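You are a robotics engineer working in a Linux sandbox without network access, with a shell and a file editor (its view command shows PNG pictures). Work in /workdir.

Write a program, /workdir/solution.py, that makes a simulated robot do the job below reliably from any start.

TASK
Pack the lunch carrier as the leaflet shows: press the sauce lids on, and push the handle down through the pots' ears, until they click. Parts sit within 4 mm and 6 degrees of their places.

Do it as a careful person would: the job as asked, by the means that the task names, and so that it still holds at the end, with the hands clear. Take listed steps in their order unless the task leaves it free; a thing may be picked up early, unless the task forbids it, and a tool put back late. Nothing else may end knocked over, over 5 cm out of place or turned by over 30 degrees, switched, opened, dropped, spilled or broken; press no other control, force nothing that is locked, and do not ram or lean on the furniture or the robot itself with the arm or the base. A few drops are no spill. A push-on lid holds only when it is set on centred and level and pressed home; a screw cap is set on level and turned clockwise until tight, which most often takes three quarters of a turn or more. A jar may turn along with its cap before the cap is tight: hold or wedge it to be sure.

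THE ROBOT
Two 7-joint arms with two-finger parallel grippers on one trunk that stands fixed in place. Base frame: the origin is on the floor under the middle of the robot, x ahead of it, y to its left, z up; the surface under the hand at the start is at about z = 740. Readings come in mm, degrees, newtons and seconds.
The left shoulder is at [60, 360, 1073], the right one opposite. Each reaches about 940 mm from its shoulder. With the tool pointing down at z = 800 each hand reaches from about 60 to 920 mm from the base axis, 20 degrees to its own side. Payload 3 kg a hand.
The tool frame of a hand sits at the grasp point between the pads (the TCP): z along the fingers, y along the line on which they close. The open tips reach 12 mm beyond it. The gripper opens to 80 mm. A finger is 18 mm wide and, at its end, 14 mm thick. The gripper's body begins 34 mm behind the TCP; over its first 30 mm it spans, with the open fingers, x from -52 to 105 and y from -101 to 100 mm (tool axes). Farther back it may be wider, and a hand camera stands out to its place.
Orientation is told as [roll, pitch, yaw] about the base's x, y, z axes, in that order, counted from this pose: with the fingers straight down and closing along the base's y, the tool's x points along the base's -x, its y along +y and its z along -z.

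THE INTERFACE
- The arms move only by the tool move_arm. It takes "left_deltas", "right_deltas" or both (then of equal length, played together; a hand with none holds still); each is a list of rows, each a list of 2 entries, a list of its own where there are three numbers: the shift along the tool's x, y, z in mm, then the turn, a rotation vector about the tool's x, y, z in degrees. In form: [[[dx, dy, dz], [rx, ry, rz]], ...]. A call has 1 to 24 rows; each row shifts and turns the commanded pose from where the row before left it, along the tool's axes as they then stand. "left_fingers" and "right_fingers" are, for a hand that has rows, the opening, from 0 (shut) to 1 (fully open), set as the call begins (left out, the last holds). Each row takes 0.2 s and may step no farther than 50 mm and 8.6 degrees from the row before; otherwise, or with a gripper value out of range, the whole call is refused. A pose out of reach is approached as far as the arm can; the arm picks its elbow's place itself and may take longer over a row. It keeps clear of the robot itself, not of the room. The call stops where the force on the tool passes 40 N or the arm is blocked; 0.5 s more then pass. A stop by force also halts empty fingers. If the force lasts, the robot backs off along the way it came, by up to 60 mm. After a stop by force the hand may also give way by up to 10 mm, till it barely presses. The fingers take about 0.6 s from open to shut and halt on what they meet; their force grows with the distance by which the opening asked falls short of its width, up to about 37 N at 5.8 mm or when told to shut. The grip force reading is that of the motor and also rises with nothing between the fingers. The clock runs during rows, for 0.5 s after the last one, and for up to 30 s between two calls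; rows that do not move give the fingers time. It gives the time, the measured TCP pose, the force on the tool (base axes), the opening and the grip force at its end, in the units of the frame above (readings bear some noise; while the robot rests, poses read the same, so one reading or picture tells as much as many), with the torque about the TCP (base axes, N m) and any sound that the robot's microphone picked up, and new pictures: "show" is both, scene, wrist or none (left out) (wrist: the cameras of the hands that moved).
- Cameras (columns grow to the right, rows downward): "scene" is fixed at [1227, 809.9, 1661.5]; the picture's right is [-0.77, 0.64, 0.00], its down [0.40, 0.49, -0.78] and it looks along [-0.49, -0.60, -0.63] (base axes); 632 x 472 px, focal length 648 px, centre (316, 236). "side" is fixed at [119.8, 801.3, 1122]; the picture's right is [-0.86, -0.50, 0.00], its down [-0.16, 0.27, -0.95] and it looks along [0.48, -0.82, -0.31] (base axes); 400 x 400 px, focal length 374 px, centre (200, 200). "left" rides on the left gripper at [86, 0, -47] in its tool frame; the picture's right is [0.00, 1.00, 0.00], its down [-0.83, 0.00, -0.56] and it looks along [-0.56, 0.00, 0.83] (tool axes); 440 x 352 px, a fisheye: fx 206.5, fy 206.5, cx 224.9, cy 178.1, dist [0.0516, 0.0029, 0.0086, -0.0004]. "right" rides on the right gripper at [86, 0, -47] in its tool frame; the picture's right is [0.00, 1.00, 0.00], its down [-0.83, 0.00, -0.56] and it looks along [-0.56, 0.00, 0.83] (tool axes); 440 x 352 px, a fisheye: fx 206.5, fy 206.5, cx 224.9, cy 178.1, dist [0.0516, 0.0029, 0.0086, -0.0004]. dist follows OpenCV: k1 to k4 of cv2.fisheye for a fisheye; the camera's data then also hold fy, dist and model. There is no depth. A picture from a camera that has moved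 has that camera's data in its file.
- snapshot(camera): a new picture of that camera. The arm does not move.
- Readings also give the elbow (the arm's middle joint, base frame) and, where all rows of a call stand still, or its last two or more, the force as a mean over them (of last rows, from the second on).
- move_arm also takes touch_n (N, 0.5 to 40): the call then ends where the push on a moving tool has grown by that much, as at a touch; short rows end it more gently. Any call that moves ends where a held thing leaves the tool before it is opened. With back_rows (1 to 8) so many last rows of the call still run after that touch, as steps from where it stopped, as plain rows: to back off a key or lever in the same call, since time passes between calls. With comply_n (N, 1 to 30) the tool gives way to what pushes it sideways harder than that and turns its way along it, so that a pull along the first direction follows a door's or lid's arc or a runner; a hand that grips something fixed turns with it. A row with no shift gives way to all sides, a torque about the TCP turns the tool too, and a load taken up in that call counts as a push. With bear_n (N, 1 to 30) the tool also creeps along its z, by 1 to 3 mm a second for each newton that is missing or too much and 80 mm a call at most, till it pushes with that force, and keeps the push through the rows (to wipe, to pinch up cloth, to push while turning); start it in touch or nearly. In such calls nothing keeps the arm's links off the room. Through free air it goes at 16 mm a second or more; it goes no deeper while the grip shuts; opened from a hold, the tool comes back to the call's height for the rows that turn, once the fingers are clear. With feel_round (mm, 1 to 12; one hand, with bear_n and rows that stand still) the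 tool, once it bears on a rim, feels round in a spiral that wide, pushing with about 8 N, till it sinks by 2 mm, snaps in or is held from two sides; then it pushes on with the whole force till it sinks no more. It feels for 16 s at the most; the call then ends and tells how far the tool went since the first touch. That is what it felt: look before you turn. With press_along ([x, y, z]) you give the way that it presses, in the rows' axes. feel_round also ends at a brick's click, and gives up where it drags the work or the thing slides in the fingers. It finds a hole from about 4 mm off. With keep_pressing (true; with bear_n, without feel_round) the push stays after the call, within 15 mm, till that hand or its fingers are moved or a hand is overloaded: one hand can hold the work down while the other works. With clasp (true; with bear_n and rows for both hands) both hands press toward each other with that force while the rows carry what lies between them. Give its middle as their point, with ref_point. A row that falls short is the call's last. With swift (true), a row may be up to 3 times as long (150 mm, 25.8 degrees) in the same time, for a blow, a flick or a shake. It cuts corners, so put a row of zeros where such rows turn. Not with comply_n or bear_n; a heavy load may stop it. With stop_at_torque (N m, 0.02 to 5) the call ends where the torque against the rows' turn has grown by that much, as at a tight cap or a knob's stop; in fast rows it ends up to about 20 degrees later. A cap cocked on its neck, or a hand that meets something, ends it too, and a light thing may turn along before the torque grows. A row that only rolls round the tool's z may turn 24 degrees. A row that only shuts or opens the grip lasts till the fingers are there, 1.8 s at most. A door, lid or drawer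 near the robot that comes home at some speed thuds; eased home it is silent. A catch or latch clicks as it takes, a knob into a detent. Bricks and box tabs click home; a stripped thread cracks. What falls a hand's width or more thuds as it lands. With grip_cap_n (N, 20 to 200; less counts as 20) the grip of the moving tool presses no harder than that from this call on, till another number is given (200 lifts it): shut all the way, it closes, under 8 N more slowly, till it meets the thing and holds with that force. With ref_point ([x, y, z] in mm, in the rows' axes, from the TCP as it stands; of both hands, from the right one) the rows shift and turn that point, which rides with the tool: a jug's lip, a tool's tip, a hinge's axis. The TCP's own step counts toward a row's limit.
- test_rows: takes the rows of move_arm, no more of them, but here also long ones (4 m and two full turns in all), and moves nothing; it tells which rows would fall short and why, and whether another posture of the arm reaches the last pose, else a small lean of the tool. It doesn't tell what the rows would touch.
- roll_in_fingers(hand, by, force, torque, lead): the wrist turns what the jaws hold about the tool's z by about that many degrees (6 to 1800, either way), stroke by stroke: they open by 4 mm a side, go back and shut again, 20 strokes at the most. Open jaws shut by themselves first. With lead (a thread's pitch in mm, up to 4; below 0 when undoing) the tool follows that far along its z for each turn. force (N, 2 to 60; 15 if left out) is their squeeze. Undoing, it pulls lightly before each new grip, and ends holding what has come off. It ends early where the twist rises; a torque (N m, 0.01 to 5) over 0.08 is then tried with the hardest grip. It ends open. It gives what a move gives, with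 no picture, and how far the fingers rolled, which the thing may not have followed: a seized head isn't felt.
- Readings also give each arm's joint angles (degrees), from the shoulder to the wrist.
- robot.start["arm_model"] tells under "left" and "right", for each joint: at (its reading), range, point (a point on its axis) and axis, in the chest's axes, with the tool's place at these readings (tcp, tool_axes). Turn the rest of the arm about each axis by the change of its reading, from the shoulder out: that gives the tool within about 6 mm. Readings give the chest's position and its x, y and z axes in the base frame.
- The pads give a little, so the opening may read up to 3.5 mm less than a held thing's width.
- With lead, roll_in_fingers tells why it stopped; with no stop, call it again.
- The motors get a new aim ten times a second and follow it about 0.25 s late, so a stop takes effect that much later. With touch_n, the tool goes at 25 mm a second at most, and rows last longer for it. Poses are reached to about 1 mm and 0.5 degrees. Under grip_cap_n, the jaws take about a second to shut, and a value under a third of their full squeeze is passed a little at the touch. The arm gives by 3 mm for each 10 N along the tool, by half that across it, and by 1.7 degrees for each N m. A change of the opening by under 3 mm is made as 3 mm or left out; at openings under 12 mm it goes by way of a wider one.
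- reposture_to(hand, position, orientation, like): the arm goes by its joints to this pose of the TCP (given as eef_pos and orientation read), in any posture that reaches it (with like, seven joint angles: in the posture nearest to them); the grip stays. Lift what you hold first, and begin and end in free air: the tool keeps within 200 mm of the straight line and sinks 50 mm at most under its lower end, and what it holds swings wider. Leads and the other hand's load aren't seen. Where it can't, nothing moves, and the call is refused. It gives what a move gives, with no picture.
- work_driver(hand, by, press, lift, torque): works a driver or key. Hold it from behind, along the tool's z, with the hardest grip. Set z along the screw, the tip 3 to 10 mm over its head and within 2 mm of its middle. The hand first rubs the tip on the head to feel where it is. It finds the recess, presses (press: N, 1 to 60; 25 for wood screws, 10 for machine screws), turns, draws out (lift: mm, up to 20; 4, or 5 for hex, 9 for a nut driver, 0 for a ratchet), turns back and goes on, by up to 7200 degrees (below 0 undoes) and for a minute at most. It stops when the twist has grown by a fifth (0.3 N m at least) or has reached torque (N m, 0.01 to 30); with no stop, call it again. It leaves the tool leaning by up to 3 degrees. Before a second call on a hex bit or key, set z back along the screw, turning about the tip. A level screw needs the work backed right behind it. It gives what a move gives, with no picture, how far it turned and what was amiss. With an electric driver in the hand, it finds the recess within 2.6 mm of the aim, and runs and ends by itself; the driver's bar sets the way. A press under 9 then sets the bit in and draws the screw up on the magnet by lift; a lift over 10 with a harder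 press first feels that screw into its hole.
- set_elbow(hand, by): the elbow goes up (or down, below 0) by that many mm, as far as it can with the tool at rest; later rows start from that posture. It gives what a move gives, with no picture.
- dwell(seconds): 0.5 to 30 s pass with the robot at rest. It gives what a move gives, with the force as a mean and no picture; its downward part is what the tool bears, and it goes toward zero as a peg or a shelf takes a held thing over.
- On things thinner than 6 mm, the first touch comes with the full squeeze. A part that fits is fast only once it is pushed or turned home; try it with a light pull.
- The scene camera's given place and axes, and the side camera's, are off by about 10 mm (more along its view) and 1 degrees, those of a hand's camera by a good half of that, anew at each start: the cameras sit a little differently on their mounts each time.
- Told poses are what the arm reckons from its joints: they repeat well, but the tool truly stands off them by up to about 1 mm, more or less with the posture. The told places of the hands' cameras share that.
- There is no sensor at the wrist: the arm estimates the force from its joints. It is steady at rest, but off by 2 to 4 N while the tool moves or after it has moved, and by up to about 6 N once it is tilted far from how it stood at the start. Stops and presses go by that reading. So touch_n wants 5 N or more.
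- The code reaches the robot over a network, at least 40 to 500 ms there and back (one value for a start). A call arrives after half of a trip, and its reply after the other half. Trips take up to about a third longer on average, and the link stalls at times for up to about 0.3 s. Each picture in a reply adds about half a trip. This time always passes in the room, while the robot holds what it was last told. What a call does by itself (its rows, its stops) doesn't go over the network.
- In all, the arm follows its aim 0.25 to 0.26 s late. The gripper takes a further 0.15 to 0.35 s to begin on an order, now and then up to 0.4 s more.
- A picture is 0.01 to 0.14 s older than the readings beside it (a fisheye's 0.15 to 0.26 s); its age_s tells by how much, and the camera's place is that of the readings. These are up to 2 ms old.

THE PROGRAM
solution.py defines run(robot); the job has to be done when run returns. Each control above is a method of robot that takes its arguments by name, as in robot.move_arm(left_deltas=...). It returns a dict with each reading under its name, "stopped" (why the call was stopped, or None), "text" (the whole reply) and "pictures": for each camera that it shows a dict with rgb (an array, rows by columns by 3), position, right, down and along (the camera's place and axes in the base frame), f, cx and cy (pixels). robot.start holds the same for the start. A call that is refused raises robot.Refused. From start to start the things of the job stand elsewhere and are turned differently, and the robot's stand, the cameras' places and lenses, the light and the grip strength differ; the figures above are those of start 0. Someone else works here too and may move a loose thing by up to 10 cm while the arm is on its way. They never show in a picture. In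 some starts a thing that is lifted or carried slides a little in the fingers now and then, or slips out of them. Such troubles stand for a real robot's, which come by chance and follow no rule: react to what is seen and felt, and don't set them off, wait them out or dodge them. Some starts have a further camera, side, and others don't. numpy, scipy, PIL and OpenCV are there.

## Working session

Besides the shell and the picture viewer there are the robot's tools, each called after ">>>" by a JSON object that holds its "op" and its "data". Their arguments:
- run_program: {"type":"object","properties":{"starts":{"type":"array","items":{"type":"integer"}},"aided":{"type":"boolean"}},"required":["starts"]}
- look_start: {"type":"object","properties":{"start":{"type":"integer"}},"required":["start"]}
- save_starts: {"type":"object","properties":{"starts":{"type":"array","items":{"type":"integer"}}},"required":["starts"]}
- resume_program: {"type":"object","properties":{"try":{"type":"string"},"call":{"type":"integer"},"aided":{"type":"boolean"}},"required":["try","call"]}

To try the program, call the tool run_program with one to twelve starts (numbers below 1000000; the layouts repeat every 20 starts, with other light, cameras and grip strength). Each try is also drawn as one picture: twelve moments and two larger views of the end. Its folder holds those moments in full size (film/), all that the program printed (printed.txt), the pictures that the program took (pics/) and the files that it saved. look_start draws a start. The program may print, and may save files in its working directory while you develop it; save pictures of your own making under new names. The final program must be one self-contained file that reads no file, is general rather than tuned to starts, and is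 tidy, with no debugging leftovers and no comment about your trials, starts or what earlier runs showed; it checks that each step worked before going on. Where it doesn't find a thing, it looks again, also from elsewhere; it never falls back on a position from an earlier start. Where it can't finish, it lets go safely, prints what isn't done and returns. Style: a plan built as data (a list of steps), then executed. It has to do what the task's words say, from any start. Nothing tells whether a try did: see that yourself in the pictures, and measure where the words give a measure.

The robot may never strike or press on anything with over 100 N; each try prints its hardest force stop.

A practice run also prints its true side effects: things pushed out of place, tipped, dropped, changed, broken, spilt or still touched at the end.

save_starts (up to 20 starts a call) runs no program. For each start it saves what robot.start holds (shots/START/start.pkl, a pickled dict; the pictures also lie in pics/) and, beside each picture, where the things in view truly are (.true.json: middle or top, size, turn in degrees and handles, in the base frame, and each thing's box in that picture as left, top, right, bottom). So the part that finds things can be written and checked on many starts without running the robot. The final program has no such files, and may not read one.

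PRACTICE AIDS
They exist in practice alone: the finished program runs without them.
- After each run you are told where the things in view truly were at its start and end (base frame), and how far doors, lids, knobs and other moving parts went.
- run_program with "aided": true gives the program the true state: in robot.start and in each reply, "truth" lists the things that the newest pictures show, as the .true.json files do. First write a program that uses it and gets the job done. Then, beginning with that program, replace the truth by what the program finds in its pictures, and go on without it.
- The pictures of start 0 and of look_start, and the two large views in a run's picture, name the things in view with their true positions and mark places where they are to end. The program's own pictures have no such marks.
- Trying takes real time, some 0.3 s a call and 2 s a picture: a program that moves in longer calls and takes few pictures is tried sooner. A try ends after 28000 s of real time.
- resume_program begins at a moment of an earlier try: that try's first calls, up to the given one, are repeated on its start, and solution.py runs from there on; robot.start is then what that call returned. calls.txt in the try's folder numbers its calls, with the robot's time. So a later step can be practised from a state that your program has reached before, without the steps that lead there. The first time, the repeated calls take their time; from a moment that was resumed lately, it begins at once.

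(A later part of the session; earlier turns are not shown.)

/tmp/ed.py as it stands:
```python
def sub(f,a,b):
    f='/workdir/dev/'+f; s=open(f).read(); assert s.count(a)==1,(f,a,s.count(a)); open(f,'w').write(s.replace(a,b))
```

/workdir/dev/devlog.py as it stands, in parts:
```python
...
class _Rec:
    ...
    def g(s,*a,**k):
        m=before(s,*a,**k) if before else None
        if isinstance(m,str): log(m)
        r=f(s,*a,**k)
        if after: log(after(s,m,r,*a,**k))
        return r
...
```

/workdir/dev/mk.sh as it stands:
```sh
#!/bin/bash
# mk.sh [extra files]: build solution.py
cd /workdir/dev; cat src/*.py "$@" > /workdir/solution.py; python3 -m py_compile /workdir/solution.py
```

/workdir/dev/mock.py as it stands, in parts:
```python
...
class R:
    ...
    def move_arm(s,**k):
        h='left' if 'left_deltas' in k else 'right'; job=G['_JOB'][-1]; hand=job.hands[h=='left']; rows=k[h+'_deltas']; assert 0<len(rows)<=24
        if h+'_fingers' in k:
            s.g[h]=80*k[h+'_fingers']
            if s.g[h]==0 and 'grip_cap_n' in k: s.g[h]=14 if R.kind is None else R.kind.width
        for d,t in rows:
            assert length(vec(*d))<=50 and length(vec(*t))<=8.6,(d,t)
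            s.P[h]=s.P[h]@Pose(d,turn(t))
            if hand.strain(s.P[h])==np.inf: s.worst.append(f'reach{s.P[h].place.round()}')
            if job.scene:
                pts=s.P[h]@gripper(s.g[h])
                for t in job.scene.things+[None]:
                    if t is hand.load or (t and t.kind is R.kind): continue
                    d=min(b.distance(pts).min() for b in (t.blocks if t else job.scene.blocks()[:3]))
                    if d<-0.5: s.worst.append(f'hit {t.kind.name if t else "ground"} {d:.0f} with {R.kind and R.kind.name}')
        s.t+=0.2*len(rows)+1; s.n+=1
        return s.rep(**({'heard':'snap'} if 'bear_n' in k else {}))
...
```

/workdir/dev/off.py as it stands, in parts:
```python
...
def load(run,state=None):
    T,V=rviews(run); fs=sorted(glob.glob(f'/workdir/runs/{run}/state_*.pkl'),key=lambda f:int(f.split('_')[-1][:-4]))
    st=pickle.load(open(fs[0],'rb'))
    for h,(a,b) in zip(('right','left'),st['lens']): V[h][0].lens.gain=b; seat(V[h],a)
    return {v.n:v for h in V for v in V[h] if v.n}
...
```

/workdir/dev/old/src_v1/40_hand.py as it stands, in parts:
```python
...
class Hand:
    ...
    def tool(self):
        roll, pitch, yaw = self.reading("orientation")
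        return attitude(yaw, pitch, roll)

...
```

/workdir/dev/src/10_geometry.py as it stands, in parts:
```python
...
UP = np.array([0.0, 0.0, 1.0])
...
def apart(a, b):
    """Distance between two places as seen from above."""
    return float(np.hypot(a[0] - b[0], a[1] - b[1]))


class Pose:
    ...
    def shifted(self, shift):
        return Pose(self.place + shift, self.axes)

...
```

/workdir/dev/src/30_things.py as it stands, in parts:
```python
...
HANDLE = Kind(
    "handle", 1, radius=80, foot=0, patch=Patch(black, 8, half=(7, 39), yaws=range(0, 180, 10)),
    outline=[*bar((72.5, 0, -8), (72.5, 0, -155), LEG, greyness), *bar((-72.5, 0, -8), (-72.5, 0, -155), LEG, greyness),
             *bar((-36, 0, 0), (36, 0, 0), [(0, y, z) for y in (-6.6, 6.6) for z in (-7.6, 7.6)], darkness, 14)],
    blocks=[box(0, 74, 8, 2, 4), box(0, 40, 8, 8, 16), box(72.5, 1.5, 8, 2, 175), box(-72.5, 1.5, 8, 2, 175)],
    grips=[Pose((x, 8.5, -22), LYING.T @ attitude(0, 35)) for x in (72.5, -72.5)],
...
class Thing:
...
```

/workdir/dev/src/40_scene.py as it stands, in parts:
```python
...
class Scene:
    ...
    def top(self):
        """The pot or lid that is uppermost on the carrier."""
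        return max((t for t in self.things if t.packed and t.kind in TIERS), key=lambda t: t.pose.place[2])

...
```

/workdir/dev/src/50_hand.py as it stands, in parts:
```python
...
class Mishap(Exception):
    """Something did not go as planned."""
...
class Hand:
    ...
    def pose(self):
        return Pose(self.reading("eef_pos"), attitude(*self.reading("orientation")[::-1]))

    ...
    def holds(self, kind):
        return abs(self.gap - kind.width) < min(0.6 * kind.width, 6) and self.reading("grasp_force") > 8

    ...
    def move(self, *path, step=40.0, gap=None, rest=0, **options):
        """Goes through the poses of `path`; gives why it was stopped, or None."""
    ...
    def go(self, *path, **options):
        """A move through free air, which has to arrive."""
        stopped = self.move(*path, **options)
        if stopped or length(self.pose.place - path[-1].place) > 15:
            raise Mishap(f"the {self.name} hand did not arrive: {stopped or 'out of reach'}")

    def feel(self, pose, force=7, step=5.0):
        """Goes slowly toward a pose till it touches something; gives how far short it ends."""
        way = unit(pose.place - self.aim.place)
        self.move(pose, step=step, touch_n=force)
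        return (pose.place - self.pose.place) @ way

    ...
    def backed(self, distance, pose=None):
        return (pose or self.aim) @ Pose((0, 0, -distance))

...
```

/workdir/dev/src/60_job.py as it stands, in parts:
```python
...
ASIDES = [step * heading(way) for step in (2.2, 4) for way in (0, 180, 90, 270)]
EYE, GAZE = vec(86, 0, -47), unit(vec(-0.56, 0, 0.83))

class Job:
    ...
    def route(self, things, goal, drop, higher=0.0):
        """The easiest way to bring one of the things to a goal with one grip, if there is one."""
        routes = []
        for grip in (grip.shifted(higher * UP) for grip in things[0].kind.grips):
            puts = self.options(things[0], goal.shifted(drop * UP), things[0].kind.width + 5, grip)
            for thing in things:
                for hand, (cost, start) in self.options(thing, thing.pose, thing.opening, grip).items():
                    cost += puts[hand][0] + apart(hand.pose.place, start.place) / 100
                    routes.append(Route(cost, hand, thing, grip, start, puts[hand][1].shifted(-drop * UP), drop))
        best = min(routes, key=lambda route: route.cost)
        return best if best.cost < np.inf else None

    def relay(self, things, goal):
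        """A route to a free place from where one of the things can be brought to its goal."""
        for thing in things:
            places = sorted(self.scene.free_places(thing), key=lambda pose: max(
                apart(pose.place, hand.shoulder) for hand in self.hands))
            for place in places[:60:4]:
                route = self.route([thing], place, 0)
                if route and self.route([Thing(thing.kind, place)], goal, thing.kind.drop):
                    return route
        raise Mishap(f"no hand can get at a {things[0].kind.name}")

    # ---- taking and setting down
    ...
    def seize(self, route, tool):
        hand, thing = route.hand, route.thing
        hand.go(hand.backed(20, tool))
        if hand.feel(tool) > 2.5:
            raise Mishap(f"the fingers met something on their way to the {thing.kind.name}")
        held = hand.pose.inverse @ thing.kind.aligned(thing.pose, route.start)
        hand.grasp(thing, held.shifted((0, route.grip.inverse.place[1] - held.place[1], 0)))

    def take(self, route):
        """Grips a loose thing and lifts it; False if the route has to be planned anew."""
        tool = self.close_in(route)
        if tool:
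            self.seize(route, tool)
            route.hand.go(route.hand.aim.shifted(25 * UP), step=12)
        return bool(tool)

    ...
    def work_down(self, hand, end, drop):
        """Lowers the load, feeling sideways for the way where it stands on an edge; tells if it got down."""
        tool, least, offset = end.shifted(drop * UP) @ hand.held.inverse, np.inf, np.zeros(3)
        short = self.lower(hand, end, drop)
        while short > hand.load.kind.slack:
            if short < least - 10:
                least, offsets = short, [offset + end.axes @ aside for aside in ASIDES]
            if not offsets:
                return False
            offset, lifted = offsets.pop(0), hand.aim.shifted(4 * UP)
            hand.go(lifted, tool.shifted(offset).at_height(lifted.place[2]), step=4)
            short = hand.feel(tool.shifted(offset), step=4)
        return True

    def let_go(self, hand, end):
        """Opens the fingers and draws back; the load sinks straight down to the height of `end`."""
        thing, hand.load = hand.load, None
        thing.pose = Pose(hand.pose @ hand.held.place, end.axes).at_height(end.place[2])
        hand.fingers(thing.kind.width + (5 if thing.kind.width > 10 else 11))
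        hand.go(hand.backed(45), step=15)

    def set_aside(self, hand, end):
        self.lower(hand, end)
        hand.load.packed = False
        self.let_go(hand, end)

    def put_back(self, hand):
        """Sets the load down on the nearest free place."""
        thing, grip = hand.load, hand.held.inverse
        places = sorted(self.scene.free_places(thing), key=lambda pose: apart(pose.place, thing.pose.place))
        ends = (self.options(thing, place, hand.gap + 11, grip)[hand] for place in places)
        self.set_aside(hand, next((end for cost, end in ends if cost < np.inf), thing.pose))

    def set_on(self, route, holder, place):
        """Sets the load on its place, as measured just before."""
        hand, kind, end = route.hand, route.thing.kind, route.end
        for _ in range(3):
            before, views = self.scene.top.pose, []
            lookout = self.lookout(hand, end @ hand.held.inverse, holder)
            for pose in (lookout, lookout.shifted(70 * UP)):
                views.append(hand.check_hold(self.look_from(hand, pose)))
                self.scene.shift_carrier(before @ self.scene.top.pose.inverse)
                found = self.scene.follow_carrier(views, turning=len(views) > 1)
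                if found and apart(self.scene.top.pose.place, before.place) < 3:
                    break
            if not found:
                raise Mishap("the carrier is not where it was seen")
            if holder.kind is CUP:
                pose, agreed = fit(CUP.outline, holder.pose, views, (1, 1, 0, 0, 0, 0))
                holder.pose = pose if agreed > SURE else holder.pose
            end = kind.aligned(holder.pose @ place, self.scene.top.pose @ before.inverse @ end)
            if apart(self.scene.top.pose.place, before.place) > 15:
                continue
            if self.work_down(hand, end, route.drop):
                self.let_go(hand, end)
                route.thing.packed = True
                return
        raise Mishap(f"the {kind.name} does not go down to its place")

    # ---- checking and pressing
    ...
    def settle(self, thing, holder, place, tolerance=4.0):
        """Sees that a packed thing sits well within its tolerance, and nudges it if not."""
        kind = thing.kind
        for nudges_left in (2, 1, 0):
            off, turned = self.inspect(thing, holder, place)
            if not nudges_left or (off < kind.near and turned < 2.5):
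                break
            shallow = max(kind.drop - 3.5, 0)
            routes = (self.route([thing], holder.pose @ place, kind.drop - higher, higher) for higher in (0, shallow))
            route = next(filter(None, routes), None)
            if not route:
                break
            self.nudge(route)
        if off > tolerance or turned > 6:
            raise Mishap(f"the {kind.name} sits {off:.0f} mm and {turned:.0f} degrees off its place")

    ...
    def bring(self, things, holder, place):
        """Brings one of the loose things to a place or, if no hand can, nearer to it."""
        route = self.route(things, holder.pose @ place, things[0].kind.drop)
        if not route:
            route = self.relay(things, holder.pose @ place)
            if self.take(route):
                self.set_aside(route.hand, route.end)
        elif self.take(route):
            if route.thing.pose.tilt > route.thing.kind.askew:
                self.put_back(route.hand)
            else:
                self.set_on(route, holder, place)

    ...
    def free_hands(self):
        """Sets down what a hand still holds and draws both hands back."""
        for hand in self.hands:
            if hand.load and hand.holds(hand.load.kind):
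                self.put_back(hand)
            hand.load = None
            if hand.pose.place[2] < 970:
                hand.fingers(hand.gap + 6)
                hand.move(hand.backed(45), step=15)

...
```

```bash
cd /workdir/dev; cp -r src src_026; python3 - <<'E'
import sys; sys.path.insert(0,'/tmp')
from ed import sub
J='src/60_job.py'
sub(J,'''        """The easiest way to bring one of the things to a goal with one grip, if there is one."""''',
      '''        """The easiest way to bring one of the things to a goal with one grip; its cost is infinite if there is none."""''')
sub(J,'''        best = min(routes, key=lambda route: route.cost)
        return best if best.cost < np.inf else None

    def relay(self, things, goal):
        """A route to a free place from where one of the things can be brought to its goal."""
''','''        return min(routes, key=lambda route: route.cost)

    def relay(self, things, goal, limit):
        """A route to a free place from where one of the things gets to its goal, both for less than `limit`."""
''')
sub(J,'''                if route and self.route([Thing(thing.kind, place)], goal, thing.kind.drop):
                    return route
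        raise Mishap(f"no hand can get at a {things[0].kind.name}")
''','''                if route.cost < limit and self.route([Thing(thing.kind, place)], goal, thing.kind.drop).cost < limit:
                    return route
        return None
''')
sub(J,'''        hand.go(hand.backed(20, tool))
        if hand.feel(tool) > 2.5:
''','''        if max(hand.feel(hand.backed(20, tool), force=10), hand.feel(tool)) > 2.5:
''') if 0 else None
sub(J,'''        hand.go(hand.backed(20, tool))
        if hand.feel(tool) > 2.5:
''','''        if hand.move(hand.backed(20, tool), step=10, touch_n=10) or hand.feel(tool) > 2.5:
''')
sub(J,'''            if apart(self.scene.top.pose.place, before.place) > 15:
                continue
            if self.work_down(hand, end, route.drop):
                self.let_go(hand, end)
                route.thing.packed = True
                return
        raise Mishap(f"the {kind.name} does not go down to its place")
''','''            if apart(self.scene.top.pose.place, before.place) < 15:
                break
        self.work_down(hand, end, route.drop)
        self.let_go(hand, end)
        route.thing.packed = True
''')
sub(J,'''        """Lowers the load, feeling sideways for the way where it stands on an edge; tells if it got down."""''',
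      '''        """Lowers the load, feeling sideways for the way where it stands on an edge."""''')
sub(J,'''                return False
            offset, lifted''','''                raise Mishap(f"the {hand.load.kind.name} does not go down to its place")
            offset, lifted''')
sub(J,'''            short = hand.feel(tool.shifted(offset), step=4)
        return True
''','''            short = hand.feel(tool.shifted(offset), step=4)
''')
sub(J,'''            route = next(filter(None, routes), None)
''','''            route = next((route for route in routes if route.cost < np.inf), None)
''')
sub(J,'''        """Brings one of the loose things to a place or, if no hand can, nearer to it."""
        route = self.route(things, holder.pose @ place, things[0].kind.drop)
        if not route:
            route = self.relay(things, holder.pose @ place)
            if self.take(route):
                self.set_aside(route.hand, route.end)
        elif self.take(route):
''','''        """Brings one of the loose things to a place or, where that is hard, to where it is easier."""
        route = self.route(things, holder.pose @ place, things[0].kind.drop)
        relay = route.cost > HARD and self.relay(things, holder.pose @ place, 0.7 * route.cost)
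        if relay:
            if self.take(relay):
                self.set_aside(relay.hand, relay.end)
        elif route.cost == np.inf:
            raise Mishap(f"no hand can get at a {route.thing.kind.name}")
        elif self.take(route):
''')
sub(J,'''EYE, GAZE = ''','''# The cost from which a route leaves the fingers too little room, so that a way in two legs is sought.
HARD = 70
EYE, GAZE = ''')
sub(J,'''            if hand.load and hand.holds(hand.load.kind):
                self.put_back(hand)
''','''            if hand.load and hand.holds(hand.load.kind):
                hand.go(hand.aim.shifted(30 * UP), step=12)
                self.put_back(hand)
''')
E
grep -h 'TAG take' ../runs/02[2356]_start*/log.txt | sed 's/.*cost \([0-9]*\) \([a-z ]*\).*/\1 \2/' | awk '{c=int($1/10)*10; n[c" "$2" "$3]++} END{for(k in n) print k,n[k]}' | sort -n | awk '$1>=40'; grep -n "work_down" devlog.py
```

```text
40 corn slice 25
40 potato  38
40 sauce lid 12
50 corn slice 4
50 potato  8
50 sauce lid 2
60 corn slice 1
60 sauce lid 2
70 potato  3
80 potato  3
100 corn slice 6
110 corn slice 1
73:_wrap(Job,'work_down',lambda s,*a:s.link.robot.n,lambda s,m,r,h,e,d:f'THREAD {r} calls {s.link.robot.n-m} is {_p(h.pose@h.held)}')
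```

```bash
cd /workdir/dev; python3 - <<'E'
import sys; sys.path.insert(0,'/tmp')
from ed import sub
sub('mock.py',"s.g[h]=14 if R.kind is None else R.kind.width","s.g[h]=14 if R.kind is None or (R.kind is HANDLE and s.P[h].place[2]>900) else R.kind.width")
sub('devlog.py',"f'THREAD {r} calls","f'THREAD True calls")
E
./mk.sh devlog.py; (python3 mock.py 0 1 2 3 4 5 6 7 8 9 > /tmp/m1.txt 2>&1 &  python3 mock.py 10 11 12 13 14 15 16 17 18 19 > /tmp/m2.txt 2>&1; wait); cat /tmp/m1.txt /tmp/m2.txt | grep -v 'is packed' | cut -c1-260; awk 'length>120' src/*.py
```

```text
0 12s sim 695 calls 314 poR29/7 poR38/7 poR41/7 poR47/7 yeL7/0 coR30/7 coR33/7 coR33/7 coR40/7 grR3/0 saL14/5 saL17/5 liL30/0 liL26/0 liL30/0 reL9/0 haR26/55 []
1 12s sim 705 calls 322 poR31/7 poR36/7 poR35/7 poR47/7 yeR5/0 coR28/7 coR33/7 coR34/7 coR44/7 grR4/0 saL16/10 saL18/5 liL36/0 liL26/0 liL40/0 liL28/0 reL12/0 haR26/55 []
2 11s sim 685 calls 309 poR31/7 poR36/7 poR39/7 poR63/7 yeR7/0 coR31/7 coR35/7 coR35/7 coR55/14 grR5/0 saL17/10 saL17/5 liL31/0 liL45/0 liL29/0 reL11/0 haR26/55 []
3 12s sim 655 calls 297 poR33/7 poR37/7 poR35/7 poR46/7 yeR5/0 coR28/7 coR33/7 coR33/7 coR38/7 grR2/0 saL15/10 saL19/5 liL31/0 liL33/0 reL12/0 haR26/55 []
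4 11s sim 646 calls 298 poR32/7 poR36/7 poR34/7 poR47/7 yeR4/0 coR28/7 coR33/7 coR33/7 coR38/7 grR2/0 saR17/5 saR20/10 liR30/0 liL35/0 reL14/0 haR26/55 ['reach[ 638. -181.  929.]', 'reach[ 638. -181.  933.]', 'reach[ 639. -180.  903.]', 'reach[ 639. -180.  905
5 11s sim 654 calls 301 poR30/7 poR36/7 poR34/7 poR48/7 yeR4/0 coR28/7 coR32/7 coR33/7 coR38/7 grR2/0 saR17/5 saL20/5 liR34/0 liL32/0 reL13/0 haR26/55 []
6 11s sim 636 calls 298 poR28/7 poR35/7 poR35/7 poR41/7 yeR4/0 coR28/7 coR33/7 coR33/7 coR38/7 grR2/0 saR18/5 saR20/10 liR30/0 liL32/0 reL13/0 haR26/55 []
7 11s sim 653 calls 297 poR32/7 poR38/7 poR35/7 poR48/7 yeR6/0 coR29/7 coR33/7 coR34/7 coR39/7 grR3/0 saL14/5 saL17/5 liL31/0 liL32/0 reL9/0 haR26/55 []
8 12s sim 694 calls 324 poR29/7 poR34/7 poR38/7 poR46/7 yeR3/0 coR28/7 coR32/7 coR34/7 coR39/7 grR2/0 saR14/5 saR15/10 liR28/0 liR26/0 liR30/0 reL8/0 reR7/0 haR29/55 []
9 12s sim 681 calls 311 poR30/7 poR35/7 poR36/7 poR46/7 yeR6/0 coR28/7 coR33/7 coR32/7 coR41/7 grR3/0 saL14/10 saL16/5 liL29/0 liL26/0 liL30/0 reL10/0 haR26/55 []
10 11s sim 693 calls 325 poR29/7 poR34/7 poR34/7 poR43/7 yeR4/0 coR28/7 coR33/7 coR34/7 coR41/7 grR2/0 saR15/5 saR17/10 liR30/0 liR41/0 liR26/0 reL6/0 reR7/0 haR28/55 []
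11 11s sim 664 calls 310 poR29/7 poR34/7 poR34/7 poR51/7 yeR4/0 coR28/7 coR33/7 coR34/7 coR38/7 grR2/0 saR15/5 saR17/10 liR29/0 liR31/0 reL8/0 reR7/0 haR28/55 []
12 12s sim 698 calls 312 poR33/7 poR37/7 poR35/7 poR44/7 yeR6/0 coR29/7 coR34/7 coR34/7 coR39/7 grR3/0 saL14/10 saL17/5 liL32/0 liR41/0 liL29/0 reL10/0 haR26/55 []
13 11s sim 646 calls 299 poR30/7 poR36/7 poR34/7 poR47/7 yeR4/0 coR28/7 coR33/7 coR33/7 coR38/7 grR2/0 saR17/5 saL21/5 liL33/0 liL37/0 reL17/0 haR26/55 ['reach[ 638. -180.  933.]', 'reach[ 639. -180.  910.]', 'reach[ 639. -180.  914.]', 'reach[ 639. -180.  915
14 12s sim 677 calls 309 poR31/7 poR35/7 poR37/7 poR42/7 yeR6/0 coR28/7 coR33/7 coR33/7 coR38/7 grR4/0 saL15/10 saL15/5 liL29/0 liL38/0 liL25/0 reL11/0 haR26/55 []
15 12s sim 730 calls 328 poR32/7 poR36/7 poR35/7 poR42/7 yeR6/0 coR29/7 coR34/7 coR34/7 coR47/7 grR5/0 saL15/5 saL20/5 liL30/0 liL25/0 liR41/0 liL29/0 reL11/0 haR26/55 []
16 12s sim 686 calls 311 poR31/7 poR37/7 poR35/7 poR43/7 yeR6/0 coR29/7 coR34/7 coR34/7 coR39/7 grR3/0 saL14/5 saL17/5 liL33/0 liL33/0 liL26/0 reL13/0 haR26/55 []
17 11s sim 662 calls 302 poR28/7 poR34/7 poR37/7 poR41/7 yeR3/0 coR28/7 coR34/7 coR33/7 coR50/7 grR2/0 saR15/5 saL20/5 liR32/0 liR32/0 reL14/0 haR26/55 []
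18 12s sim 651 calls 297 poR33/7 poR37/7 poR35/7 poR48/7 yeR6/0 coR29/7 coR33/7 coR34/7 coR39/7 grR3/0 saL14/10 saL17/5 liL31/0 liL32/0 reL10/0 haR26/55 []
19 13s sim 729 calls 336 poR31/7 poR35/7 poR34/7 poR39/14 poR41/7 yeR4/0 coR28/7 coR32/7 coR33/7 coR37/7 grR2/0 saR17/5 saR17/10 liR30/0 liR33/0 liR24/0 reL7/0 reR6/0 haR28/55 []
```

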